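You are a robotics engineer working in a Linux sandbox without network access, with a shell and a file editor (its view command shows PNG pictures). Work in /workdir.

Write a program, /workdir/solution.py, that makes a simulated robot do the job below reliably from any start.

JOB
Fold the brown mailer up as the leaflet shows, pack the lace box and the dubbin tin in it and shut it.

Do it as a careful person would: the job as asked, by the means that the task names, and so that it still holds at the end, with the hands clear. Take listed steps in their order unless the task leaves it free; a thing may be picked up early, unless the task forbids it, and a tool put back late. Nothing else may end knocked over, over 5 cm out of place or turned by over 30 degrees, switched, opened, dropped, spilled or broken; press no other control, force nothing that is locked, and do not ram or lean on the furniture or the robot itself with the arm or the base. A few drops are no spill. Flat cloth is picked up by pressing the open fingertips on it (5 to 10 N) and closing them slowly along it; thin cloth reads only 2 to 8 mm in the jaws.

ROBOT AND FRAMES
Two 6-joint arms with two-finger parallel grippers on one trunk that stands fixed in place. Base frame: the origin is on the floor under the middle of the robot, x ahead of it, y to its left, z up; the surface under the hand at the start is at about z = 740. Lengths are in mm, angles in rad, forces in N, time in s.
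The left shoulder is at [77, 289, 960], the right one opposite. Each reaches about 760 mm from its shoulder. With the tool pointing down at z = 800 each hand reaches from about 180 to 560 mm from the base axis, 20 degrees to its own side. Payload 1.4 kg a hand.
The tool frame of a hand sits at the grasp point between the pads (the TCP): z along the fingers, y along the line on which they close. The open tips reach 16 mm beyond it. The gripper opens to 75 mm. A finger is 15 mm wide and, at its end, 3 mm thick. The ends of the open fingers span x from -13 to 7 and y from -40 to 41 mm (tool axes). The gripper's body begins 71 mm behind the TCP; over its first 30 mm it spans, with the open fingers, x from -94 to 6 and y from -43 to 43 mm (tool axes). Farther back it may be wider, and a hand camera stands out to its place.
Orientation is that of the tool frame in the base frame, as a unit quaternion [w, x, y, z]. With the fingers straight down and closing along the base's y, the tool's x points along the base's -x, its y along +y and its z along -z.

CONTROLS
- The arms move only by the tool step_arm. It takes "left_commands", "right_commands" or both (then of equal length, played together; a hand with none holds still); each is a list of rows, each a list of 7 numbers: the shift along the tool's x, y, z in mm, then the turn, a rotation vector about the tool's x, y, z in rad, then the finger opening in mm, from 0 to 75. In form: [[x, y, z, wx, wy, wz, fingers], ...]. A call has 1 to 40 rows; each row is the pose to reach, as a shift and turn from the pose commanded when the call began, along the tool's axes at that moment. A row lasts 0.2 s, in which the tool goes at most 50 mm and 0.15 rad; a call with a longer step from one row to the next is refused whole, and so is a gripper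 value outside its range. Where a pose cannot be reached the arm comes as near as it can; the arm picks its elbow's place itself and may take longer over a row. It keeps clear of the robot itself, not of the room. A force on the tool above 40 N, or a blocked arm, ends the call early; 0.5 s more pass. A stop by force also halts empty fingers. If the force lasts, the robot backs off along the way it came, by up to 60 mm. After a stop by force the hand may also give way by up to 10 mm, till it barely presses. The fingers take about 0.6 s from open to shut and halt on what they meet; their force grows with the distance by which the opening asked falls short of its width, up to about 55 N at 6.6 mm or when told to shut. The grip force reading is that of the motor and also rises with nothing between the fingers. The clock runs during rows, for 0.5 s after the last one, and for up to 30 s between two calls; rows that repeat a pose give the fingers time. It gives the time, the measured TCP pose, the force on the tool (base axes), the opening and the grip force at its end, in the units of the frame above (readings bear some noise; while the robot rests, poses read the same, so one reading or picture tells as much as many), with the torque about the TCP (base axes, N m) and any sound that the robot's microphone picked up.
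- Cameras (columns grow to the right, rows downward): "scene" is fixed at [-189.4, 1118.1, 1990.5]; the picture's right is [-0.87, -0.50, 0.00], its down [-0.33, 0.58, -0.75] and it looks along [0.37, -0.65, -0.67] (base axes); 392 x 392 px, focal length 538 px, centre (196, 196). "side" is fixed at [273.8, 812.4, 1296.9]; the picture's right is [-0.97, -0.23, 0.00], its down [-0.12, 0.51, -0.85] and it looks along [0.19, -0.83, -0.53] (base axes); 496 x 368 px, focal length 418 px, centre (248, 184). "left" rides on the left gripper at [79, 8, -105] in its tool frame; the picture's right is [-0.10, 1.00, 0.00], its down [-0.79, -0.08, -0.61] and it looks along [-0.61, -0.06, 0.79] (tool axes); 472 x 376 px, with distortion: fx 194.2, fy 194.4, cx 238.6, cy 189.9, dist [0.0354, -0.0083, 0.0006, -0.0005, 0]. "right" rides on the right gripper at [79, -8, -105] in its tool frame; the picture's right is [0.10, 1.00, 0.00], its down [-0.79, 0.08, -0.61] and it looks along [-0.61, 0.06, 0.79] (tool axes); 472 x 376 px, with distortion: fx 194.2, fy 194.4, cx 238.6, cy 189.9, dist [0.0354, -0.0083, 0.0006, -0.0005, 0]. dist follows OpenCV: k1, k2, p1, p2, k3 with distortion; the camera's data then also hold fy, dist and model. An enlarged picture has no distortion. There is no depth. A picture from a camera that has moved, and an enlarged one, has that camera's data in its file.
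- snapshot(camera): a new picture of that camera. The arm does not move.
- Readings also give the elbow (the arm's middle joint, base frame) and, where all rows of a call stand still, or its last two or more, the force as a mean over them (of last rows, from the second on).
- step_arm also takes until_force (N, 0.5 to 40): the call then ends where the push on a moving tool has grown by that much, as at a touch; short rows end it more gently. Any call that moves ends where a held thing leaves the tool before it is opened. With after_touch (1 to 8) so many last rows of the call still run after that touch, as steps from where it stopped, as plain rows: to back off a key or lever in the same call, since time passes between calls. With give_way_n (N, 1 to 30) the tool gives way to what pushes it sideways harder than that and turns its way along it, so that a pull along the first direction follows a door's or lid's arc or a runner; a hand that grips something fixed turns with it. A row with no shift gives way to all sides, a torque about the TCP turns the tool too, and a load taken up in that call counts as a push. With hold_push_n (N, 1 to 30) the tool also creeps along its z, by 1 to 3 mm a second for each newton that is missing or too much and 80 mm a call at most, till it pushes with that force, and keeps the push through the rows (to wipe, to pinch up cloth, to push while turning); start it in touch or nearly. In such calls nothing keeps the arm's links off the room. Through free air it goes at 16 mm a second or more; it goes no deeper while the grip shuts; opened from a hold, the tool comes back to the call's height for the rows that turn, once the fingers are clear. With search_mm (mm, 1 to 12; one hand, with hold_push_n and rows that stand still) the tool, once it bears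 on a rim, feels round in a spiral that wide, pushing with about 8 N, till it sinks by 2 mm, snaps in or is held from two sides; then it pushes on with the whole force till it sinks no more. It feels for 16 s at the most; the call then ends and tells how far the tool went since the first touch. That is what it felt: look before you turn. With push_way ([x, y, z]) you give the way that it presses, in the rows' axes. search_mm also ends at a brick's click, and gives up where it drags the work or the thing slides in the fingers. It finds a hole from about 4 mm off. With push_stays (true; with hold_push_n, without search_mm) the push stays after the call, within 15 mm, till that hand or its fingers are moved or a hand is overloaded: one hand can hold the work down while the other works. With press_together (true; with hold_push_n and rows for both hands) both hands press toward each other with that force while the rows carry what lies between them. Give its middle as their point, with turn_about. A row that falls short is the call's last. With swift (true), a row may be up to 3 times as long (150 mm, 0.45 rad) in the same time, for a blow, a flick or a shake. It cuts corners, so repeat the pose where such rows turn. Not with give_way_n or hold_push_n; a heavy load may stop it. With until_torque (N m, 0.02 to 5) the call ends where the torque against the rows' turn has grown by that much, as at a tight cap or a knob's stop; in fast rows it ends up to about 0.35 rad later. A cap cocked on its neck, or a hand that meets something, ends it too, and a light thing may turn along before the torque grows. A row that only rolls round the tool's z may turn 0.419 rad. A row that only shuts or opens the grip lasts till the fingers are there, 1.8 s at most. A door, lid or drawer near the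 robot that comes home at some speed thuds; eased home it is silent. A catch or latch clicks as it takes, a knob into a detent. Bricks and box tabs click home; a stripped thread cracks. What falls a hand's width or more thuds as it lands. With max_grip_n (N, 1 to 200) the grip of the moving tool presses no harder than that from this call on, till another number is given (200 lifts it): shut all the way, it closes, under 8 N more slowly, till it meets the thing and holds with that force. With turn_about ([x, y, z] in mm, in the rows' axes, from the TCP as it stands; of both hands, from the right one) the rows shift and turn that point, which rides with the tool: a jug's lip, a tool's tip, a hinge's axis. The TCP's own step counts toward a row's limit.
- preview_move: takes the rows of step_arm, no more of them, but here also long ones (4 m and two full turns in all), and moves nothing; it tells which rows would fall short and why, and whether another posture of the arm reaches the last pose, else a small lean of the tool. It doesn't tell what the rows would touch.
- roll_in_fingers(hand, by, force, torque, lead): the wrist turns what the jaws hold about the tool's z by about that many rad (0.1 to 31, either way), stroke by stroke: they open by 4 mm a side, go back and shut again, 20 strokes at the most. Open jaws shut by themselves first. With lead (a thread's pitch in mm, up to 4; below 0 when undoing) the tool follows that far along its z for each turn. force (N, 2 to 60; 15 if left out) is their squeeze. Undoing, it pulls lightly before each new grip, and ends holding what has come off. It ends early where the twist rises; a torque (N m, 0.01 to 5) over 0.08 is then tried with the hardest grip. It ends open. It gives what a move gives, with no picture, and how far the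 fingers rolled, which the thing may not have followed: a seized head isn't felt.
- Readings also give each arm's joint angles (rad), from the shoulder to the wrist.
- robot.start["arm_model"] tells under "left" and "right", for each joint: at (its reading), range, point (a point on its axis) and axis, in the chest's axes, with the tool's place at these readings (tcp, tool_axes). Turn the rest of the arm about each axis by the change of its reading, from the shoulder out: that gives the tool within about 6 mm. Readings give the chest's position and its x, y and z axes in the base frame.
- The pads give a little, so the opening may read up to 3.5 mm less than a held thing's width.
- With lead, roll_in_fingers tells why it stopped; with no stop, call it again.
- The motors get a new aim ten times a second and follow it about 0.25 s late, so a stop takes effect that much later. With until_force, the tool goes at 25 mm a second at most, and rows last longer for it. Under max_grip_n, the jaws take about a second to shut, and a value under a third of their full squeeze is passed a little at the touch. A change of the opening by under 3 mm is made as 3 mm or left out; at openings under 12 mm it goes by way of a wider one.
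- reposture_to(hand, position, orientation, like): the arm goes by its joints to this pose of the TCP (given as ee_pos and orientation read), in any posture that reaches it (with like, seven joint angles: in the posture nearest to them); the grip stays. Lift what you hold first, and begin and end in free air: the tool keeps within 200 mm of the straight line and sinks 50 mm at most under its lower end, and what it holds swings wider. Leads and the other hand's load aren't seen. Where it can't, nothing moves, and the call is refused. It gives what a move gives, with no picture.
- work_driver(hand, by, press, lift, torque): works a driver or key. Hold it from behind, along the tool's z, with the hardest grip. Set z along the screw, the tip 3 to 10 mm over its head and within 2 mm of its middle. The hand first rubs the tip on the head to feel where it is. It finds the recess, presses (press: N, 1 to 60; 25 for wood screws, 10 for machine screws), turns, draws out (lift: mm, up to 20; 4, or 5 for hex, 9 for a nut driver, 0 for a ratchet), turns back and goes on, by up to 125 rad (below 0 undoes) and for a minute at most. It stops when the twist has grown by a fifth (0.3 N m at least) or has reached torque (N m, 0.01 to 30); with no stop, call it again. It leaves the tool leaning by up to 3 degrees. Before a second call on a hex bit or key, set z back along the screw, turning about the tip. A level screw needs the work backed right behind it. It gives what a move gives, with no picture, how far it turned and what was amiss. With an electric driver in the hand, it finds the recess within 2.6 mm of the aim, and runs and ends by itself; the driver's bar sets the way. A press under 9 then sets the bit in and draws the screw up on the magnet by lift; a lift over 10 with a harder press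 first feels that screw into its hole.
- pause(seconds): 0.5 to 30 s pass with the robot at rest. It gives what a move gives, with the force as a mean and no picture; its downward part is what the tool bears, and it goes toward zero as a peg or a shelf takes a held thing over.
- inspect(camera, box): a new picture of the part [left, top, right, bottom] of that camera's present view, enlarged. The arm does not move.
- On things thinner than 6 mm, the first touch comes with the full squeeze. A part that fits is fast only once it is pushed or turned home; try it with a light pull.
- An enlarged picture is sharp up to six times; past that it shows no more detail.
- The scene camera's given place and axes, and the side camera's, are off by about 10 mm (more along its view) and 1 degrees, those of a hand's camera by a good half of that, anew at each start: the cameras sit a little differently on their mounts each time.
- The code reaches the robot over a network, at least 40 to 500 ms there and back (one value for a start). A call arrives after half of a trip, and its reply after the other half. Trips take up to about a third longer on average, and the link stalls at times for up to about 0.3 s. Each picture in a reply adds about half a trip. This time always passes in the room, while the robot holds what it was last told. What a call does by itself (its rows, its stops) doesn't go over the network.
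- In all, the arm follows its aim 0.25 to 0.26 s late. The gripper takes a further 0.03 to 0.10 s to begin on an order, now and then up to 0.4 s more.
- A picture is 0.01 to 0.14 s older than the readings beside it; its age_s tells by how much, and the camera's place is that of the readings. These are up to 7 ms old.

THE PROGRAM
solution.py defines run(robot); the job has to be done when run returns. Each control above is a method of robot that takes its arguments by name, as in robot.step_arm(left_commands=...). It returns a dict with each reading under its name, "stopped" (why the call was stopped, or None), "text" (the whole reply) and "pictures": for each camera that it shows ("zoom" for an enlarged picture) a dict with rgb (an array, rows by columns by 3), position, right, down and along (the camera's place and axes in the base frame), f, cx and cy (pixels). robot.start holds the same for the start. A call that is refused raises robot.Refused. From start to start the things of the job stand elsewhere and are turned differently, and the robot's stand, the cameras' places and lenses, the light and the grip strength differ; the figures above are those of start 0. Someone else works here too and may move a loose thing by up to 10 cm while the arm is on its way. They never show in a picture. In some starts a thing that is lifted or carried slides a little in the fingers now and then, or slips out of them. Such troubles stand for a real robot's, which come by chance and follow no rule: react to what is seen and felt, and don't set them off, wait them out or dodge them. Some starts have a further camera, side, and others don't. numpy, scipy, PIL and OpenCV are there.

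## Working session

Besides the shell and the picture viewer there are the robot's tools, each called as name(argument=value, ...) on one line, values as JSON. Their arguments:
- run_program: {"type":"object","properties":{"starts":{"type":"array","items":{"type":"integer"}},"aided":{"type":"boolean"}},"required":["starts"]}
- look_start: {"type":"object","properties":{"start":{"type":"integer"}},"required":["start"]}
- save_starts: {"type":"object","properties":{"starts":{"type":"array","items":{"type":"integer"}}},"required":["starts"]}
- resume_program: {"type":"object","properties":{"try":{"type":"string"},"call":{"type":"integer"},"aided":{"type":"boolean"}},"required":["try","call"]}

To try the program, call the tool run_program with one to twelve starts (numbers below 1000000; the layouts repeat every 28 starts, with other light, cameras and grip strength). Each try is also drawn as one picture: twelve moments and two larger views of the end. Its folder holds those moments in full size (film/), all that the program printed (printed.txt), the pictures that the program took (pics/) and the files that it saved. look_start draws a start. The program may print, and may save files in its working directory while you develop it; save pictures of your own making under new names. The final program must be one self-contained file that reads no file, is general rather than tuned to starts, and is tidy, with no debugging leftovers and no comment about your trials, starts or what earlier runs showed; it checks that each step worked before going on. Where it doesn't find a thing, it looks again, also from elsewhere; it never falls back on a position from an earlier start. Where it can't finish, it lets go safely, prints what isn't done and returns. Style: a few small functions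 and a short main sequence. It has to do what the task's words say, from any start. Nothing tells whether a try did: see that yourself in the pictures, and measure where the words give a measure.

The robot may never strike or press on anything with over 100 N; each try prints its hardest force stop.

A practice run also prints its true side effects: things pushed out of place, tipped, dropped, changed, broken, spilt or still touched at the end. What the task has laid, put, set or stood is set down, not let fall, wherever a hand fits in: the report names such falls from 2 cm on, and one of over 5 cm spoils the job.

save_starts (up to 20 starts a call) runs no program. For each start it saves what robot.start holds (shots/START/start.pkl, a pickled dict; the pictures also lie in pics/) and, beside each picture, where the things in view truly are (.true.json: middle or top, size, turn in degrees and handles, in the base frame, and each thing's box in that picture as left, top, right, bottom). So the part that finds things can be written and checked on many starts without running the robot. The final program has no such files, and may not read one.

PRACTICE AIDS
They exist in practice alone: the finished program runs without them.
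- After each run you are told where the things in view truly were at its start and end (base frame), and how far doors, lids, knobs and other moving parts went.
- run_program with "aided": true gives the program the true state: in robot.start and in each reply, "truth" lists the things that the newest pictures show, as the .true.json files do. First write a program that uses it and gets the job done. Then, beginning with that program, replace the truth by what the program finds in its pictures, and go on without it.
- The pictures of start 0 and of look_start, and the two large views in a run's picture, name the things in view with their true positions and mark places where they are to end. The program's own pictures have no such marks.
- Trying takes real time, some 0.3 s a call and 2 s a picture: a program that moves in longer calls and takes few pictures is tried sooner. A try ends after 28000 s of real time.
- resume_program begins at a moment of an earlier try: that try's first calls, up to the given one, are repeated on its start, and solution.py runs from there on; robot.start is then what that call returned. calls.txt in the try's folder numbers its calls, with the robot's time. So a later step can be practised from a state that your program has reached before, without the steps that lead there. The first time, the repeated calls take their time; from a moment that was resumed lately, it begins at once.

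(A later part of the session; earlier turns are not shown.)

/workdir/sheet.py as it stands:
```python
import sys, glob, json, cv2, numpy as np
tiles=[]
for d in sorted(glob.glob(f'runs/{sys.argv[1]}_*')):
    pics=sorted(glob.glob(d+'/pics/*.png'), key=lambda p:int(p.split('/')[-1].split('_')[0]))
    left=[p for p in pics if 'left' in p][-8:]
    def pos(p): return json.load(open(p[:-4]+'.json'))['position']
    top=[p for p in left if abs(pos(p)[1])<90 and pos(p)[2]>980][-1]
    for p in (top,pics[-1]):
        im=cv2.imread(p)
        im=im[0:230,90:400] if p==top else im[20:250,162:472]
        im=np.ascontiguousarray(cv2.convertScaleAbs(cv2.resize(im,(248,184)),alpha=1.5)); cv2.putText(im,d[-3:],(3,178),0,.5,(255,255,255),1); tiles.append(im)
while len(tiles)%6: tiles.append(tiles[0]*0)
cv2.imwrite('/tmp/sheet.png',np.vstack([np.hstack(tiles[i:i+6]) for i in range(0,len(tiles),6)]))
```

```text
truly, parts that move: brown mailer left outer wall turns from 90 (shut) to 0 (open) degrees: -0 at the start, -0 to 90.4 on the way, 89.6 at the end; brown mailer left wall top turns from 90 (shut) to 0 (open) degrees: 0 at the start, -0.1 to 98.3 on the way, 94.1 at the end; brown mailer left inner wall turns from 90 (shut) to 0 (open) degrees: 0 at the start, -0.4 to 110.4 on the way, 85.3 at the end; brown mailer left back ear turns from 90 (shut) to 0 (open) degrees: 0 at the start, -71.1 to 149 on the way, 89.5 at the end; brown mailer left front ear turns from 90 (shut) to 0 (open) degrees: -0 at the start, -72.1 to 150.3 on the way, 89.5 at the end; brown mailer back wall turns from 90 (shut) to 0 (open) degrees: -0 at the start, -0.3 to 158.9 on the way, 91 at the end; brown mailer left lid wing turns from 90 (shut) to 0 (open) degrees: 0 at the start, -3 to 161 on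 the way, 93.3 at the end; brown mailer front wall turns from 90 (shut) to 0 (open) degrees: 0 at the start, 0 to 159.1 on the way, 89.3 at the end
The mailer is folded, packed and shut.

start 245: the program ran to its end; ended at 1205 s after 624 calls; force stops 0; side effects: none; picture: runs/101_start245/film.png
truly, at the start (base frame, mm): brown mailer middle [450.0, 192.0, 741.0], turned -120.0 degrees; lace box middle [620.0, -231.0, 748.0], turned 42.0 degrees; brown mailer inside top [453.0, 190.0, 743.0], turned -120.0 degrees; dubbin tin middle [350.0, 536.0, 749.0], turned -81.0 degrees; brown mailer front wall middle [371.0, 237.0, 741.0], turned to 0.0 degrees (shut 90.0, open 0.0); brown mailer right front ear middle [312.0, 131.0, 741.0], turned to -0.0 degrees (shut 90.0, open 0.0); brown mailer left front ear middle [432.0, 342.0, 741.0], turned to -0.0 degrees (shut 90.0, open 0.0); brown mailer right outer wall middle [385.0, 79.0, 741.0], turned to -0.0 degrees (shut 90.0, open 0.0); brown mailer left outer wall middle [514.0, 305.0, 741.0], turned to -0.0 degrees (shut 90.0, open 0.0); brown mailer right wall top middle [368.0, 49.0, 741.0], turned to 0.0 degrees (shut 90.0, open 0.0); brown mailer left wall top middle [531.0, 336.0, 741.0], turned to 0.0 degrees (shut 90.0, open 0.0); brown mailer right inner wall middle [351.0, 19.0, 741.0], turned to 0.0 degrees (shut 90.0, open 0.0); brown mailer left inner wall middle [548.0, 365.0, 741.0], turned to 0.0 degrees (shut 90.0, open 0.0); brown mailer back wall middle [528.0, 147.0, 741.0], turned to -0.0 degrees (shut 90.0, open 0.0); brown mailer right back ear middle [467.0, 43.0, 741.0], turned to 0.0 degrees (shut 90.0, open 0.0); brown mailer left back ear middle [587.0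, 253.0, 741.0], turned to 0.0 degrees (shut 90.0, open 0.0)
truly, at the end (base frame, mm): brown mailer middle [372.0, 3.0, 741.0], turned -90.0 degrees; lace box middle [373.0, -24.0, 751.0], turned 90.0 degrees; brown mailer inside top [376.0, 3.0, 743.0], turned -90.0 degrees; dubbin tin middle [373.0, 54.0, 752.0], turned 159.0 degrees; brown mailer left wall top middle [372.0, 98.0, 804.0], turned to 94.1 degrees (shut 90.0, open 0.0); brown mailer right wall top middle [373.0, -93.0, 804.0], turned to 94.4 degrees (shut 90.0, open 0.0); brown mailer left front ear middle [339.0, 97.0, 772.0], turned to 89.5 degrees (shut 90.0, open 0.0); brown mailer left outer wall middle [372.0, 101.0, 773.0], turned to 89.6 degrees (shut 90.0, open 0.0); brown mailer right outer wall middle [373.0, -96.0, 773.0], turned to 89.6 degrees (shut 90.0, open 0.0); brown mailer right front ear middle [340.0, -93.0, 772.0], turned to 89.5 degrees (shut 90.0, open 0.0); brown mailer left inner wall middle [372.0, 94.0, 773.0], turned to 85.3 degrees (shut 90.0, open 0.0); brown mailer right inner wall middle [373.0, -89.0, 773.0], turned to 84.9 degrees (shut 90.0, open 0.0); brown mailer right lid wing middle [374.0, -83.0, 779.0], turned to 92.7 degrees (shut 90.0, open 0.0); brown mailer left lid wing middle [372.0, 88.0, 779.0], turned to 93.9 degrees (shut 90.0, open 0.0); brown mailer right back ear middle [405.0, -92.0, 771.0], turned to 89.5 degrees (shut 90.0, open 0.0); brown mailer left back ear middle [404.0, 98.0, 771.0], turned to 89.5 degrees (shut 90.0, open 0.0)
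truly, parts that move: brown mailer front wall turns from 90 (shut) to 0 (open) degrees: 0 at the start, 0 to 155.1 on the way, 89.2 at the end; brown mailer right front ear turns from 90 (shut) to 0 (open) degrees: -0 at the start, -59 to 150.5 on the way, 89.5 at the end; brown mailer left front ear turns from 90 (shut) to 0 (open) degrees: -0 at the start, -59 to 151.5 on the way, 89.5 at the end; brown mailer right outer wall turns from 90 (shut) to 0 (open) degrees: -0 at the start, -0 to 90.4 on the way, 89.6 at the end; brown mailer left outer wall turns from 90 (shut) to 0 (open) degrees: -0 at the start, -0 to 90.4 on the way, 89.6 at the end; brown mailer right wall top turns from 90 (shut) to 0 (open) degrees: 0 at the start, -0.9 to 99.6 on the way, 94.4 at the end; brown mailer left wall top turns from 90 (shut) to 0 (open) degrees: 0 at the start, -0.1 to 98.4 on the way, 94.1 at the end; brown mailer right inner wall turns from 90 (shut) to 0 (open) degrees: 0 at the start, -0.1 to 108.5 on the way, 84.9 at the end
The mailer is folded, packed and shut.

start 246: the program ran to its end; ended at 1301 s after 722 calls; force stops 0; side effects: none; picture: runs/101_start246/film.png
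truly, at the start (base frame, mm): brown mailer middle [415.0, 87.0, 741.0], turned 64.0 degrees; lace box middle [291.0, -228.0, 748.0], turned -125.0 degrees; brown mailer inside top [411.0, 89.0, 743.0], turned 64.0 degrees; dubbin tin middle [401.0, 434.0, 749.0], turned 137.0 degrees; brown mailer left back ear middle [282.0, 17.0, 741.0], turned to 0.0 degrees (shut 90.0, open 0.0); brown mailer right lid wing middle [301.0, 265.0, 741.0], turned to 0.0 degrees (shut 90.0, open 0.0); brown mailer left wall top middle [343.0, -61.0, 741.0], turned to 0.0 degrees (shut 90.0, open 0.0); brown mailer left inner wall middle [328.0, -92.0, 741.0], turned to 0.0 degrees (shut 90.0, open 0.0); brown mailer left outer wall middle [358.0, -30.0, 741.0], turned to -0.0 degrees (shut 90.0, open 0.0); brown mailer right back ear middle [387.0, 235.0, 741.0], turned to 0.0 degrees (shut 90.0, open 0.0); brown mailer left lid wing middle [205.0, 66.0, 741.0], turned to 0.0 degrees (shut 90.0, open 0.0); brown mailer lid middle [253.0, 165.0, 741.0], turned to -0.0 degrees (shut 90.0, open 0.0); brown mailer back wall middle [333.0, 127.0, 741.0], turned to -0.0 degrees (shut 90.0, open 0.0); brown mailer right outer wall middle [471.0, 204.0, 741.0], turned to -0.0 degrees (shut 90.0, open 0.0); brown mailer right wall top middle [486.0, 236.0, 741.0], turned to 0.0 degrees (shut 90.0, open 0.0); brown mailer left front ear middle [443.0, -61.0, 741.0], turned to -0.0 degrees (shut 90.0, open 0.0)
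truly, at the end (base frame, mm): brown mailer middle [388.0, -15.0, 741.0], turned -89.0 degrees; lace box middle [391.0, -40.0, 751.0], turned -90.0 degrees; brown mailer inside top [392.0, -15.0, 743.0], turned -89.0 degrees; dubbin tin middle [390.0, 36.0, 752.0], turned 17.0 degrees; brown mailer left wall top middle [387.0, 80.0, 804.0], turned to 94.0 degrees (shut 90.0, open 0.0); brown mailer right wall top middle [389.0, -110.0, 804.0], turned to 93.9 degrees (shut 90.0, open 0.0); brown mailer left front ear middle [354.0, 80.0, 772.0], turned to 89.5 degrees (shut 90.0, open 0.0); brown mailer left outer wall middle [387.0, 83.0, 773.0], turned to 89.6 degrees (shut 90.0, open 0.0); brown mailer right outer wall middle [389.0, -114.0, 773.0], turned to 89.6 degrees (shut 90.0, open 0.0); brown mailer right front ear middle [356.0, -111.0, 772.0], turned to 89.5 degrees (shut 90.0, open 0.0); brown mailer left inner wall middle [387.0, 76.0, 773.0], turned to 85.4 degrees (shut 90.0, open 0.0); brown mailer left lid wing middle [388.0, 70.0, 779.0], turned to 94.4 degrees (shut 90.0, open 0.0); brown mailer right inner wall middle [389.0, -107.0, 773.0], turned to 85.5 degrees (shut 90.0, open 0.0); brown mailer right lid wing middle [389.0, -101.0, 779.0], turned to 93.9 degrees (shut 90.0, open 0.0); brown mailer left back ear middle [419.0, 80.0, 771.0], turned to 89.5 degrees (shut 90.0, open 0.0); brown mailer right back ear middle [421.0, -110.0, 771.0], turned to 89.5 degrees (shut 90.0, open 0.0)
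truly, parts that move: brown mailer left back ear turns from 90 (shut) to 0 (open) degrees: 0 at the start, -67.3 to 147.4 on the way, 89.5 at the end; brown mailer right lid wing turns from 90 (shut) to 0 (open) degrees: 0 at the start, -0.7 to 161.9 on the way, 93.9 at the end; brown mailer left wall top turns from 90 (shut) to 0 (open) degrees: 0 at the start, 0 to 99.1 on the way, 94 at the end; brown mailer left inner wall turns from 90 (shut) to 0 (open) degrees: 0 at the start, 0 to 110.3 on the way, 85.4 at the end; brown mailer left outer wall turns from 90 (shut) to 0 (open) degrees: -0 at the start, -0 to 90.4 on the way, 89.6 at the end; brown mailer right back ear turns from 90 (shut) to 0 (open) degrees: 0 at the start, -67.3 to 147.6 on the way, 89.5 at the end; brown mailer left lid wing turns from 90 (shut) to 0 (open) degrees: 0 at the start, -1.5 to 163.1 on the way, 94.4 at the end; brown mailer lid turns from 90 (shut) to 0 (open) degrees: -0 at the start, -60.1 to 91.1 on the way, 91.1 at the end
The mailer is folded, packed and shut.

start 247: the program ran to its end; ended at 1126 s after 616 calls; force stops 0; side effects: none; picture: runs/101_start247/film.png
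truly, at the start (base frame, mm): brown mailer middle [452.0, 126.0, 741.0], turned -122.0 degrees; lace box middle [492.0, -250.0, 748.0], turned 163.0 degrees; brown mailer inside top [455.0, 124.0, 743.0], turned -122.0 degrees; dubbin tin middle [461.0, 512.0, 749.0], turned -73.0 degrees; brown mailer front wall middle [375.0, 173.0, 741.0], turned to 0.0 degrees (shut 90.0, open 0.0); brown mailer left front ear middle [439.0, 276.0, 741.0], turned to -0.0 degrees (shut 90.0, open 0.0); brown mailer right front ear middle [313.0, 69.0, 741.0], turned to -0.0 degrees (shut 90.0, open 0.0); brown mailer left outer wall middle [520.0, 237.0, 741.0], turned to -0.0 degrees (shut 90.0, open 0.0); brown mailer left wall top middle [538.0, 267.0, 741.0], turned to 0.0 degrees (shut 90.0, open 0.0); brown mailer right outer wall middle [384.0, 15.0, 741.0], turned to -0.0 degrees (shut 90.0, open 0.0); brown mailer left inner wall middle [556.0, 296.0, 741.0], turned to 0.0 degrees (shut 90.0, open 0.0); brown mailer right wall top middle [366.0, -14.0, 741.0], turned to 0.0 degrees (shut 90.0, open 0.0); brown mailer back wall middle [529.0, 79.0, 741.0], turned to -0.0 degrees (shut 90.0, open 0.0); brown mailer left back ear middle [591.0, 183.0, 741.0], turned to 0.0 degrees (shut 90.0, open 0.0); brown mailer right inner wall middle [348.0, -44.0, 741.0], turned to 0.0 degrees (shut 90.0, open 0.0); brown mailer right back ear middle [465.0, -24.0, 741.0], turned to 0.0 degrees (shut 90.0, open 0.0)
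truly, at the end (base frame, mm): brown mailer middle [386.0, 1.0, 741.0], turned -90.0 degrees; lace box middle [382.0, -30.0, 751.0], turned -90.0 degrees; brown mailer inside top [390.0, 1.0, 743.0], turned -90.0 degrees; dubbin tin middle [387.0, 52.0, 752.0], turned -134.0 degrees; brown mailer left wall top middle [386.0, 96.0, 804.0], turned to 94.1 degrees (shut 90.0, open 0.0); brown mailer right wall top middle [386.0, -94.0, 804.0], turned to 94.4 degrees (shut 90.0, open 0.0); brown mailer left front ear middle [353.0, 96.0, 772.0], turned to 89.5 degrees (shut 90.0, open 0.0); brown mailer left outer wall middle [386.0, 100.0, 773.0], turned to 89.6 degrees (shut 90.0, open 0.0); brown mailer right front ear middle [353.0, -94.0, 772.0], turned to 89.5 degrees (shut 90.0, open 0.0); brown mailer right outer wall middle [386.0, -97.0, 773.0], turned to 89.6 degrees (shut 90.0, open 0.0); brown mailer left lid wing middle [386.0, 87.0, 779.0], turned to 92.4 degrees (shut 90.0, open 0.0); brown mailer left inner wall middle [386.0, 93.0, 773.0], turned to 85.2 degrees (shut 90.0, open 0.0); brown mailer right lid wing middle [387.0, -85.0, 779.0], turned to 91.2 degrees (shut 90.0, open 0.0); brown mailer right inner wall middle [386.0, -90.0, 773.0], turned to 84.9 degrees (shut 90.0, open 0.0); brown mailer left back ear middle [418.0, 96.0, 771.0], turned to 89.5 degrees (shut 90.0, open 0.0); brown mailer right back ear middle [418.0, -94.0, 771.0], turned to 89.5 degrees (shut 90.0, open 0.0)
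truly, parts that move: brown mailer front wall turns from 90 (shut) to 0 (open) degrees: 0 at the start, 0 to 158.7 on the way, 89.3 at the end; brown mailer left front ear turns from 90 (shut) to 0 (open) degrees: -0 at the start, -70.6 to 152.9 on the way, 89.5 at the end; brown mailer right front ear turns from 90 (shut) to 0 (open) degrees: -0 at the start, -70.6 to 150.7 on the way, 89.5 at the end; brown mailer left outer wall turns from 90 (shut) to 0 (open) degrees: -0 at the start, -0 to 90.4 on the way, 89.6 at the end; brown mailer left wall top turns from 90 (shut) to 0 (open) degrees: 0 at the start, -0.8 to 99.4 on the way, 94.1 at the end; brown mailer right outer wall turns from 90 (shut) to 0 (open) degrees: -0 at the start, -0 to 90.4 on the way, 89.6 at the end; brown mailer left inner wall turns from 90 (shut) to 0 (open) degrees: 0 at the start, -0.3 to 109.6 on the way, 85.2 at the end; brown mailer right wall top turns from 90 (shut) to 0 (open) degrees: 0 at the start, -0.8 to 99.3 on the way, 94.4 at the end
The mailer is folded, packed and shut.

start 248: the program ran to its end; ended at 1383 s after 673 calls; force stops 1, the hardest at 40 N; side effects: none; picture: runs/101_start248/film.png
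truly, at the start (base frame, mm): brown mailer middle [463.0, 93.0, 741.0], turned -37.0 degrees; lace box middle [664.0, -252.0, 748.0], turned -107.0 degrees; brown mailer inside top [466.0, 97.0, 743.0], turned -37.0 degrees; dubbin tin middle [417.0, 391.0, 749.0], turned 25.0 degrees; brown mailer left inner wall middle [303.0, 212.0, 741.0], turned to 0.0 degrees (shut 90.0, open 0.0); brown mailer left lid wing middle [482.0, 304.0, 741.0], turned to 0.0 degrees (shut 90.0, open 0.0); brown mailer left wall top middle [331.0, 192.0, 741.0], turned to 0.0 degrees (shut 90.0, open 0.0); brown mailer left back ear middle [419.0, 237.0, 741.0], turned to 0.0 degrees (shut 90.0, open 0.0); brown mailer left outer wall middle [359.0, 171.0, 741.0], turned to -0.0 degrees (shut 90.0, open 0.0)
truly, at the end (base frame, mm): brown mailer middle [378.0, -13.0, 741.0], turned -88.0 degrees; lace box middle [381.0, -36.0, 751.0], turned 92.0 degrees; brown mailer inside top [382.0, -13.0, 743.0], turned -88.0 degrees; dubbin tin middle [379.0, 39.0, 752.0], turned -122.0 degrees; brown mailer left wall top middle [375.0, 82.0, 804.0], turned to 94.2 degrees (shut 90.0, open 0.0); brown mailer right wall top middle [381.0, -108.0, 804.0], turned to 94.2 degrees (shut 90.0, open 0.0); brown mailer left outer wall middle [375.0, 86.0, 773.0], turned to 89.6 degrees (shut 90.0, open 0.0); brown mailer right front ear middle [347.0, -109.0, 772.0], turned to 89.5 degrees (shut 90.0, open 0.0); brown mailer right outer wall middle [381.0, -111.0, 773.0], turned to 89.6 degrees (shut 90.0, open 0.0); brown mailer left inner wall middle [376.0, 79.0, 773.0], turned to 85.2 degrees (shut 90.0, open 0.0); brown mailer left lid wing middle [376.0, 72.0, 779.0], turned to 94.8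 degrees (shut 90.0, open 0.0); brown mailer right inner wall middle [380.0, -104.0, 773.0], turned to 85.1 degrees (shut 90.0, open 0.0); brown mailer right lid wing middle [381.0, -98.0, 779.0], turned to 94.0 degrees (shut 90.0, open 0.0); brown mailer left back ear middle [408.0, 83.0, 771.0], turned to 89.5 degrees (shut 90.0, open 0.0); brown mailer right back ear middle [413.0, -107.0, 771.0], turned to 89.5 degrees (shut 90.0, open 0.0); brown mailer lid middle [378.0, -13.0, 802.0], turned to 91.1 degrees (shut 90.0, open 0.0)
truly, parts that move: brown mailer left inner wall turns from 90 (shut) to 0 (open) degrees: 0 at the start, -0.5 to 110.4 on the way, 85.2 at the end; brown mailer left lid wing turns from 90 (shut) to 0 (open) degrees: 0 at the start, -6.3 to 163.1 on the way, 94.8 at the end; brown mailer left wall top turns from 90 (shut) to 0 (open) degrees: 0 at the start, -1.6 to 97.9 on the way, 94.2 at the end; brown mailer left back ear turns from 90 (shut) to 0 (open) degrees: 0 at the start, -73.8 to 146.9 on the way, 89.5 at the end; brown mailer left outer wall turns from 90 (shut) to 0 (open) degrees: -0 at the start, -0 to 90.4 on the way, 89.6 at the end; brown mailer left front ear turns from 90 (shut) to 0 (open) degrees: -0 at the start, -72.1 to 150.9 on the way, 89.5 at the end; brown mailer front wall turns from 90 (shut) to 0 (open) degrees: 0 at the start, 0 to 159.1 on the way, 89.2 at the end; brown mailer right front ear turns from 90 (shut) to 0 (open) degrees: -0 at the start, -72.1 to 152.4 on the way, 89.5 at the end
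The mailer is folded, packed and shut.

start 249: the program ran to its end; ended at 1159 s after 627 calls; force stops 1, the hardest at 40 N; side effects: none; picture: runs/101_start249/film.png
truly, at the start (base frame, mm): brown mailer middle [339.0, 119.0, 741.0], turned -92.0 degrees; lace box middle [377.0, -214.0, 748.0], turned 41.0 degrees; brown mailer inside top [343.0, 119.0, 743.0], turned -92.0 degrees; dubbin tin middle [567.0, 534.0, 749.0], turned 24.0 degrees; brown mailer right front ear middle [246.0, 1.0, 741.0], turned to -0.0 degrees (shut 90.0, open 0.0); brown mailer right wall top middle [333.0, -46.0, 741.0], turned to 0.0 degrees (shut 90.0, open 0.0); brown mailer right inner wall middle [332.0, -80.0, 741.0], turned to 0.0 degrees (shut 90.0, open 0.0); brown mailer right outer wall middle [334.0, -11.0, 741.0], turned to -0.0 degrees (shut 90.0, open 0.0); brown mailer right back ear middle [424.0, -5.0, 741.0], turned to 0.0 degrees (shut 90.0, open 0.0); brown mailer front wall middle [249.0, 122.0, 741.0], turned to 0.0 degrees (shut 90.0, open 0.0); brown mailer back wall middle [430.0, 116.0, 741.0], turned to -0.0 degrees (shut 90.0, open 0.0); brown mailer right lid wing middle [515.0, 3.0, 741.0], turned to 0.0 degrees (shut 90.0, open 0.0); brown mailer left inner wall middle [346.0, 318.0, 741.0], turned to 0.0 degrees (shut 90.0, open 0.0); brown mailer left front ear middle [254.0, 243.0, 741.0], turned to -0.0 degrees (shut 90.0, open 0.0); brown mailer lid middle [518.0, 113.0, 741.0], turned to -0.0 degrees (shut 90.0, open 0.0); brown mailer left wall top middle [345.0, 284.0, 741.0], turned to 0.0 degrees (shut 90.0, open 0.0)
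truly, at the end (base frame, mm): brown mailer middle [382.0, -1.0, 741.0], turned -89.0 degrees; lace box middle [387.0, -25.0, 751.0], turned 90.0 degrees; brown mailer inside top [386.0, -1.0, 743.0], turned -89.0 degrees; dubbin tin middle [384.0, 50.0, 752.0], turned -96.0 degrees; brown mailer left wall top middle [380.0, 94.0, 804.0], turned to 94.1 degrees (shut 90.0, open 0.0); brown mailer right wall top middle [384.0, -96.0, 804.0], turned to 94.3 degrees (shut 90.0, open 0.0); brown mailer left outer wall middle [380.0, 97.0, 773.0], turned to 89.6 degrees (shut 90.0, open 0.0); brown mailer left front ear middle [347.0, 93.0, 772.0], turned to 89.5 degrees (shut 90.0, open 0.0); brown mailer right front ear middle [351.0, -97.0, 772.0], turned to 89.5 degrees (shut 90.0, open 0.0); brown mailer right outer wall middle [384.0, -100.0, 773.0], turned to 89.6 degrees (shut 90.0, open 0.0); brown mailer left inner wall middle [380.0, 90.0, 773.0], turned to 85.2 degrees (shut 90.0, open 0.0); brown mailer left lid wing middle [381.0, 85.0, 779.0], turned to 93.1 degrees (shut 90.0, open 0.0); brown mailer right inner wall middle [384.0, -92.0, 773.0], turned to 85.0 degrees (shut 90.0, open 0.0); brown mailer right lid wing middle [384.0, -87.0, 779.0], turned to 93.6 degrees (shut 90.0, open 0.0); brown mailer left back ear middle [412.0, 95.0, 771.0], turned to 89.5 degrees (shut 90.0, open 0.0); brown mailer lid middle [382.0, -1.0, 802.0], turned to 91.1 degrees (shut 90.0, open 0.0)
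truly, parts that move: brown mailer right front ear turns from 90 (shut) to 0 (open) degrees: -0 at the start, -70.6 to 152 on the way, 89.5 at the end; brown mailer right wall top turns from 90 (shut) to 0 (open) degrees: 0 at the start, -0.2 to 99.4 on the way, 94.3 at the end; brown mailer right inner wall turns from 90 (shut) to 0 (open) degrees: 0 at the start, -0.3 to 109.5 on the way, 85 at the end; brown mailer right outer wall turns from 90 (shut) to 0 (open) degrees: -0 at the start, -0 to 90.4 on the way, 89.6 at the end; brown mailer right back ear turns from 90 (shut) to 0 (open) degrees: 0 at the start, -60.7 to 146.1 on the way, 89.5 at the end; brown mailer front wall turns from 90 (shut) to 0 (open) degrees: 0 at the start, 0 to 158.7 on the way, 89.2 at the end; brown mailer back wall turns from 90 (shut) to 0 (open) degrees: -0 at the start, -0 to 155.6 on the way, 91.2 at the end; brown mailer right lid wing turns from 90 (shut) to 0 (open) degrees: 0 at the start, -1.7 to 161.4 on the way, 93.6 at the end
The mailer is folded, packed and shut.

start 250: the program ran to its end; ended at 1081 s after 618 calls; force stops 0; side effects: none; picture: runs/101_start250/film.png
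truly, at the start (base frame, mm): brown mailer middle [381.0, 172.0, 741.0], turned -103.0 degrees; lace box middle [343.0, -178.0, 748.0], turned -90.0 degrees; brown mailer inside top [385.0, 172.0, 743.0], turned -103.0 degrees; dubbin tin middle [571.0, 560.0, 749.0], turned 59.0 degrees; brown mailer right inner wall middle [335.0, -21.0, 741.0], turned to 0.0 degrees (shut 90.0, open 0.0); brown mailer right wall top middle [343.0, 12.0, 741.0], turned to 0.0 degrees (shut 90.0, open 0.0); brown mailer right front ear middle [267.0, 75.0, 741.0], turned to -0.0 degrees (shut 90.0, open 0.0); brown mailer right outer wall middle [351.0, 46.0, 741.0], turned to -0.0 degrees (shut 90.0, open 0.0); brown mailer right back ear middle [440.0, 34.0, 741.0], turned to 0.0 degrees (shut 90.0, open 0.0); brown mailer front wall middle [294.0, 193.0, 741.0], turned to 0.0 degrees (shut 90.0, open 0.0); brown mailer back wall middle [470.0, 151.0, 741.0], turned to -0.0 degrees (shut 90.0, open 0.0); brown mailer right lid wing middle [531.0, 23.0, 741.0], turned to 0.0 degrees (shut 90.0, open 0.0); brown mailer lid middle [556.0, 131.0, 741.0], turned to -0.0 degrees (shut 90.0, open 0.0); brown mailer left front ear middle [323.0, 311.0, 741.0], turned to -0.0 degrees (shut 90.0, open 0.0); brown mailer left inner wall middle [427.0, 366.0, 741.0], turned to 0.0 degrees (shut 90.0, open 0.0); brown mailer left outer wall middle [411.0, 299.0, 741.0], turned to -0.0 degrees (shut 90.0, open 0.0)
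truly, at the end (base frame, mm): brown mailer middle [382.0, 7.0, 741.0], turned -89.0 degrees; lace box middle [378.0, -23.0, 751.0], turned -90.0 degrees; brown mailer inside top [386.0, 7.0, 743.0], turned -89.0 degrees; dubbin tin middle [383.0, 59.0, 752.0], turned -2.0 degrees; brown mailer left wall top middle [381.0, 102.0, 804.0], turned to 94.1 degrees (shut 90.0, open 0.0); brown mailer right wall top middle [384.0, -88.0, 804.0], turned to 94.4 degrees (shut 90.0, open 0.0); brown mailer right front ear middle [351.0, -88.0, 772.0], turned to 89.5 degrees (shut 90.0, open 0.0); brown mailer right outer wall middle [384.0, -91.0, 773.0], turned to 89.6 degrees (shut 90.0, open 0.0); brown mailer left front ear middle [347.0, 102.0, 772.0], turned to 89.5 degrees (shut 90.0, open 0.0); brown mailer left outer wall middle [380.0, 106.0, 773.0], turned to 89.6 degrees (shut 90.0, open 0.0); brown mailer left lid wing middle [381.0, 94.0, 779.0], turned to 90.9 degrees (shut 90.0, open 0.0); brown mailer right inner wall middle [384.0, -84.0, 773.0], turned to 85.0 degrees (shut 90.0, open 0.0); brown mailer right lid wing middle [384.0, -79.0, 779.0], turned to 92.7 degrees (shut 90.0, open 0.0); brown mailer left inner wall middle [381.0, 99.0, 773.0], turned to 85.2 degrees (shut 90.0, open 0.0); brown mailer right back ear middle [416.0, -87.0, 771.0], turned to 89.5 degrees (shut 90.0, open 0.0); brown mailer left back ear middle [413.0, 103.0, 771.0], turned to 89.5 degrees (shut 90.0, open 0.0)
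truly, parts that move: brown mailer right inner wall turns from 90 (shut) to 0 (open) degrees: 0 at the start, 0 to 104.2 on the way, 85 at the end; brown mailer right wall top turns from 90 (shut) to 0 (open) degrees: 0 at the start, -0.4 to 99.3 on the way, 94.4 at the end; brown mailer right front ear turns from 90 (shut) to 0 (open) degrees: -0 at the start, -70 to 152.6 on the way, 89.5 at the end; brown mailer right outer wall turns from 90 (shut) to 0 (open) degrees: -0 at the start, -0 to 90.4 on the way, 89.6 at the end; brown mailer right back ear turns from 90 (shut) to 0 (open) degrees: 0 at the start, -69 to 148.3 on the way, 89.5 at the end; brown mailer front wall turns from 90 (shut) to 0 (open) degrees: 0 at the start, 0 to 158.5 on the way, 89.2 at the end; brown mailer back wall turns from 90 (shut) to 0 (open) degrees: -0 at the start, -0 to 158.2 on the way, 91.2 at the end; brown mailer right lid wing turns from 90 (shut) to 0 (open) degrees: 0 at the start, -1.6 to 159.8 on the way, 92.7 at the end
The mailer is folded, packed and shut.

start 251: the program ran to its end; ended at 1241 s after 647 calls; force stops 0; side effects: none; picture: runs/101_start251/film.png
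truly, at the start (base frame, mm): brown mailer middle [283.0, 152.0, 741.0], turned -101.0 degrees; lace box middle [264.0, -181.0, 748.0], turned -121.0 degrees; brown mailer inside top [287.0, 151.0, 743.0], turned -101.0 degrees; dubbin tin middle [347.0, 457.0, 749.0], turned 129.0 degrees; brown mailer left inner wall middle [321.0, 347.0, 741.0], turned to 0.0 degrees (shut 90.0, open 0.0); brown mailer left wall top middle [315.0, 314.0, 741.0], turned to 0.0 degrees (shut 90.0, open 0.0); brown mailer left outer wall middle [308.0, 280.0, 741.0], turned to -0.0 degrees (shut 90.0, open 0.0); brown mailer left back ear middle [394.0, 254.0, 741.0], turned to 0.0 degrees (shut 90.0, open 0.0); brown mailer left front ear middle [219.0, 288.0, 741.0], turned to -0.0 degrees (shut 90.0, open 0.0); brown mailer left lid wing middle [481.0, 226.0, 741.0], turned to 0.0 degrees (shut 90.0, open 0.0); brown mailer back wall middle [372.0, 135.0, 741.0], turned to -0.0 degrees (shut 90.0, open 0.0); brown mailer front wall middle [195.0, 169.0, 741.0], turned to 0.0 degrees (shut 90.0, open 0.0); brown mailer lid middle [459.0, 118.0, 741.0], turned to -0.0 degrees (shut 90.0, open 0.0); brown mailer right inner wall middle [245.0, -44.0, 741.0], turned to 0.0 degrees (shut 90.0, open 0.0); brown mailer tuck flap middle [543.0, 102.0, 741.0], turned to -0.0 degrees (shut 90.0, open 0.0); brown mailer right outer wall middle [259.0, 24.0, 741.0], turned to -0.0 degrees (shut 90.0, open 0.0)
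truly, at the end (base frame, mm): brown mailer middle [392.0, 3.0, 741.0], turned -89.0 degrees; brown mailer inside top [396.0, 3.0, 743.0], turned -89.0 degrees; dubbin tin middle [394.0, 56.0, 752.0], turned 9.0 degrees; brown mailer right wall top middle [395.0, -92.0, 804.0], turned to 94.5 degrees (shut 90.0, open 0.0); brown mailer left wall top middle [390.0, 99.0, 804.0], turned to 94.2 degrees (shut 90.0, open 0.0); brown mailer right outer wall middle [395.0, -95.0, 773.0], turned to 89.6 degrees (shut 90.0, open 0.0); brown mailer left outer wall middle [390.0, 102.0, 773.0], turned to 89.6 degrees (shut 90.0, open 0.0); brown mailer right lid wing middle [395.0, -83.0, 779.0], turned to 92.6 degrees (shut 90.0, open 0.0); brown mailer right inner wall middle [395.0, -88.0, 773.0], turned to 84.9 degrees (shut 90.0, open 0.0); brown mailer left inner wall middle [390.0, 95.0, 773.0], turned to 85.1 degrees (shut 90.0, open 0.0); brown mailer left lid wing middle [391.0, 89.0, 779.0], turned to 93.0 degrees (shut 90.0, open 0.0); brown mailer right back ear middle [427.0, -91.0, 771.0], turned to 89.5 degrees (shut 90.0, open 0.0); brown mailer left back ear middle [422.0, 99.0, 771.0], turned to 89.5 degrees (shut 90.0, open 0.0); brown mailer lid middle [393.0, 3.0, 802.0], turned to 91.1 degrees (shut 90.0, open 0.0); brown mailer front wall middle [333.0, 2.0, 773.0], turned to 89.2 degrees (shut 90.0, open 0.0); brown mailer tuck flap middle [336.0, 2.0, 772.0], turned to 88.5 degrees (shut 90.0, open 0.0)
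truly, parts that move: brown mailer left inner wall turns from 90 (shut) to 0 (open) degrees: 0 at the start, 0 to 110.1 on the way, 85.1 at the end; brown mailer left wall top turns from 90 (shut) to 0 (open) degrees: 0 at the start, -1.4 to 98.6 on the way, 94.2 at the end; brown mailer left outer wall turns from 90 (shut) to 0 (open) degrees: -0 at the start, -0 to 90.4 on the way, 89.6 at the end; brown mailer left back ear turns from 90 (shut) to 0 (open) degrees: 0 at the start, -69.1 to 149.1 on the way, 89.5 at the end; brown mailer left front ear turns from 90 (shut) to 0 (open) degrees: -0 at the start, -68.5 to 152.5 on the way, 89.5 at the end; brown mailer left lid wing turns from 90 (shut) to 0 (open) degrees: 0 at the start, -4.3 to 160.1 on the way, 93 at the end; brown mailer back wall turns from 90 (shut) to 0 (open) degrees: -0 at the start, -0 to 158.2 on the way, 91.2 at the end; brown mailer front wall turns from 90 (shut) to 0 (open) degrees: 0 at the start, 0 to 158 on the way, 89.2 at the end
The mailer is folded, packed and shut.

start 252: the program ran to its end; ended at 1164 s after 640 calls; force stops 0; side effects: none; picture: runs/101_start252/film.png
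truly, at the start (base frame, mm): brown mailer middle [411.0, -49.0, 741.0], turned -98.0 degrees; lace box middle [647.0, -268.0, 748.0], turned -96.0 degrees; brown mailer inside top [415.0, -50.0, 743.0], turned -98.0 degrees; dubbin tin middle [428.0, 370.0, 749.0], turned 167.0 degrees; brown mailer left front ear middle [340.0, 84.0, 741.0], turned to -0.0 degrees (shut 90.0, open 0.0); brown mailer right front ear middle [305.0, -156.0, 741.0], turned to -0.0 degrees (shut 90.0, open 0.0); brown mailer right outer wall middle [392.0, -178.0, 741.0], turned to -0.0 degrees (shut 90.0, open 0.0); brown mailer right wall top middle [387.0, -212.0, 741.0], turned to 0.0 degrees (shut 90.0, open 0.0); brown mailer left wall top middle [435.0, 114.0, 741.0], turned to 0.0 degrees (shut 90.0, open 0.0); brown mailer left inner wall middle [440.0, 148.0, 741.0], turned to 0.0 degrees (shut 90.0, open 0.0); brown mailer left outer wall middle [430.0, 80.0, 741.0], turned to -0.0 degrees (shut 90.0, open 0.0); brown mailer right inner wall middle [382.0, -246.0, 741.0], turned to 0.0 degrees (shut 90.0, open 0.0); brown mailer front wall middle [322.0, -36.0, 741.0], turned to 0.0 degrees (shut 90.0, open 0.0); brown mailer right back ear middle [482.0, -182.0, 741.0], turned to 0.0 degrees (shut 90.0, open 0.0); brown mailer left back ear middle [517.0, 58.0, 741.0], turned to 0.0 degrees (shut 90.0, open 0.0); brown mailer back wall middle [501.0, -62.0, 741.0], turned to -0.0 degrees (shut 90.0, open 0.0)
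truly, at the end (base frame, mm): brown mailer middle [378.0, -4.0, 741.0], turned -90.0 degrees; lace box middle [381.0, -27.0, 751.0], turned 88.0 degrees; brown mailer inside top [382.0, -4.0, 743.0], turned -90.0 degrees; dubbin tin middle [380.0, 48.0, 752.0], turned 48.0 degrees; brown mailer left wall top middle [378.0, 92.0, 804.0], turned to 94.1 degrees (shut 90.0, open 0.0); brown mailer right wall top middle [377.0, -99.0, 804.0], turned to 94.3 degrees (shut 90.0, open 0.0); brown mailer left outer wall middle [378.0, 95.0, 773.0], turned to 89.6 degrees (shut 90.0, open 0.0); brown mailer left front ear middle [345.0, 92.0, 772.0], turned to 89.5 degrees (shut 90.0, open 0.0); brown mailer right front ear middle [344.0, -99.0, 772.0], turned to 89.5 degrees (shut 90.0, open 0.0); brown mailer right outer wall middle [377.0, -102.0, 773.0], turned to 89.6 degrees (shut 90.0, open 0.0); brown mailer left inner wall middle [378.0, 88.0, 773.0], turned to 85.3 degrees (shut 90.0, open 0.0); brown mailer left lid wing middle [379.0, 81.0, 779.0], turned to 94.6 degrees (shut 90.0, open 0.0); brown mailer right inner wall middle [377.0, -95.0, 773.0], turned to 85.1 degrees (shut 90.0, open 0.0); brown mailer right lid wing middle [378.0, -89.0, 779.0], turned to 93.1 degrees (shut 90.0, open 0.0); brown mailer left back ear middle [410.0, 91.0, 771.0], turned to 89.5 degrees (shut 90.0, open 0.0); brown mailer right back ear middle [409.0, -99.0, 771.0], turned to 89.5 degrees (shut 90.0, open 0.0)
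truly, parts that move: brown mailer left front ear turns from 90 (shut) to 0 (open) degrees: -0 at the start, -56.8 to 151.2 on the way, 89.5 at the end; brown mailer right front ear turns from 90 (shut) to 0 (open) degrees: -0 at the start, -56.8 to 150.5 on the way, 89.5 at the end; brown mailer right outer wall turns from 90 (shut) to 0 (open) degrees: -0 at the start, -0 to 90.4 on the way, 89.6 at the end; brown mailer right wall top turns from 90 (shut) to 0 (open) degrees: 0 at the start, -0.6 to 98.3 on the way, 94.3 at the end; brown mailer left wall top turns from 90 (shut) to 0 (open) degrees: 0 at the start, 0 to 98.4 on the way, 94.1 at the end; brown mailer left inner wall turns from 90 (shut) to 0 (open) degrees: 0 at the start, 0 to 110.7 on the way, 85.3 at the end; brown mailer left outer wall turns from 90 (shut) to 0 (open) degrees: -0 at the start, -0 to 90.4 on the way, 89.6 at the end; brown mailer right inner wall turns from 90 (shut) to 0 (open) degrees: 0 at the start, -0.5 to 104.2 on the way, 85.1 at the end
The mailer is folded, packed and shut.

start 253: the program ran to its end; ended at 1051 s after 622 calls; force stops 0; side effects: none; picture: runs/101_start253/film.png
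truly, at the start (base frame, mm): brown mailer middle [370.0, 117.0, 741.0], turned -55.0 degrees; lace box middle [363.0, -327.0, 748.0], turned -73.0 degrees; brown mailer inside top [373.0, 120.0, 743.0], turned -55.0 degrees; dubbin tin middle [442.0, 393.0, 749.0], turned 23.0 degrees; brown mailer left front ear middle [227.0, 165.0, 741.0], turned to -0.0 degrees (shut 90.0, open 0.0); brown mailer left outer wall middle [294.0, 223.0, 741.0], turned to -0.0 degrees (shut 90.0, open 0.0); brown mailer left wall top middle [274.0, 252.0, 741.0], turned to 0.0 degrees (shut 90.0, open 0.0); brown mailer front wall middle [296.0, 65.0, 741.0], turned to 0.0 degrees (shut 90.0, open 0.0); brown mailer left inner wall middle [254.0, 280.0, 741.0], turned to 0.0 degrees (shut 90.0, open 0.0); brown mailer left back ear middle [372.0, 268.0, 741.0], turned to 0.0 degrees (shut 90.0, open 0.0); brown mailer back wall middle [443.0, 170.0, 741.0], turned to -0.0 degrees (shut 90.0, open 0.0); brown mailer right front ear middle [367.0, -33.0, 741.0], turned to -0.0 degrees (shut 90.0, open 0.0); brown mailer right outer wall middle [445.0, 11.0, 741.0], turned to -0.0 degrees (shut 90.0, open 0.0); brown mailer left lid wing middle [452.0, 312.0, 741.0], turned to 0.0 degrees (shut 90.0, open 0.0); brown mailer lid middle [516.0, 221.0, 741.0], turned to -0.0 degrees (shut 90.0, open 0.0); brown mailer right back ear middle [512.0, 70.0, 741.0], turned to 0.0 degrees (shut 90.0, open 0.0)
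truly, at the end (base frame, mm): brown mailer middle [374.0, -3.0, 741.0], turned -88.0 degrees; lace box middle [378.0, -27.0, 751.0], turned 91.0 degrees; brown mailer inside top [378.0, -2.0, 743.0], turned -88.0 degrees; dubbin tin middle [375.0, 49.0, 752.0], turned -96.0 degrees; brown mailer left wall top middle [370.0, 93.0, 804.0], turned to 94.1 degrees (shut 90.0, open 0.0); brown mailer right wall top middle [377.0, -98.0, 804.0], turned to 94.0 degrees (shut 90.0, open 0.0); brown mailer left outer wall middle [370.0, 96.0, 773.0], turned to 89.6 degrees (shut 90.0, open 0.0); brown mailer right outer wall middle [377.0, -101.0, 773.0], turned to 89.6 degrees (shut 90.0, open 0.0); brown mailer left front ear middle [337.0, 91.0, 772.0], turned to 89.5 degrees (shut 90.0, open 0.0); brown mailer right front ear middle [344.0, -99.0, 772.0], turned to 89.5 degrees (shut 90.0, open 0.0); brown mailer left inner wall middle [370.0, 89.0, 773.0], turned to 85.2 degrees (shut 90.0, open 0.0); brown mailer right lid wing middle [377.0, -88.0, 779.0], turned to 92.6 degrees (shut 90.0, open 0.0); brown mailer left lid wing middle [371.0, 83.0, 779.0], turned to 93.6 degrees (shut 90.0, open 0.0); brown mailer right inner wall middle [377.0, -94.0, 773.0], turned to 85.3 degrees (shut 90.0, open 0.0); brown mailer left back ear middle [402.0, 94.0, 771.0], turned to 89.5 degrees (shut 90.0, open 0.0); brown mailer right back ear middle [409.0, -97.0, 771.0], turned to 89.5 degrees (shut 90.0, open 0.0)
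truly, parts that move: brown mailer left front ear turns from 90 (shut) to 0 (open) degrees: -0 at the start, -64.5 to 149.5 on the way, 89.5 at the end; brown mailer left outer wall turns from 90 (shut) to 0 (open) degrees: -0 at the start, -0 to 90.4 on the way, 89.6 at the end; brown mailer left wall top turns from 90 (shut) to 0 (open) degrees: 0 at the start, -0.4 to 99.5 on the way, 94.1 at the end; brown mailer front wall turns from 90 (shut) to 0 (open) degrees: 0 at the start, 0 to 156.8 on the way, 89.2 at the end; brown mailer left inner wall turns from 90 (shut) to 0 (open) degrees: 0 at the start, -0.1 to 107.8 on the way, 85.2 at the end; brown mailer left back ear turns from 90 (shut) to 0 (open) degrees: 0 at the start, -71.1 to 151.2 on the way, 89.5 at the end; brown mailer back wall turns from 90 (shut) to 0 (open) degrees: -0 at the start, -0 to 158.9 on the way, 91.2 at the end; brown mailer right front ear turns from 90 (shut) to 0 (open) degrees: -0 at the start, -64.5 to 150.6 on the way, 89.5 at the end
The mailer is folded, packed and shut.
```

```bash
cd /workdir; python3 sheet.py 101
```

```text
(no output)
```

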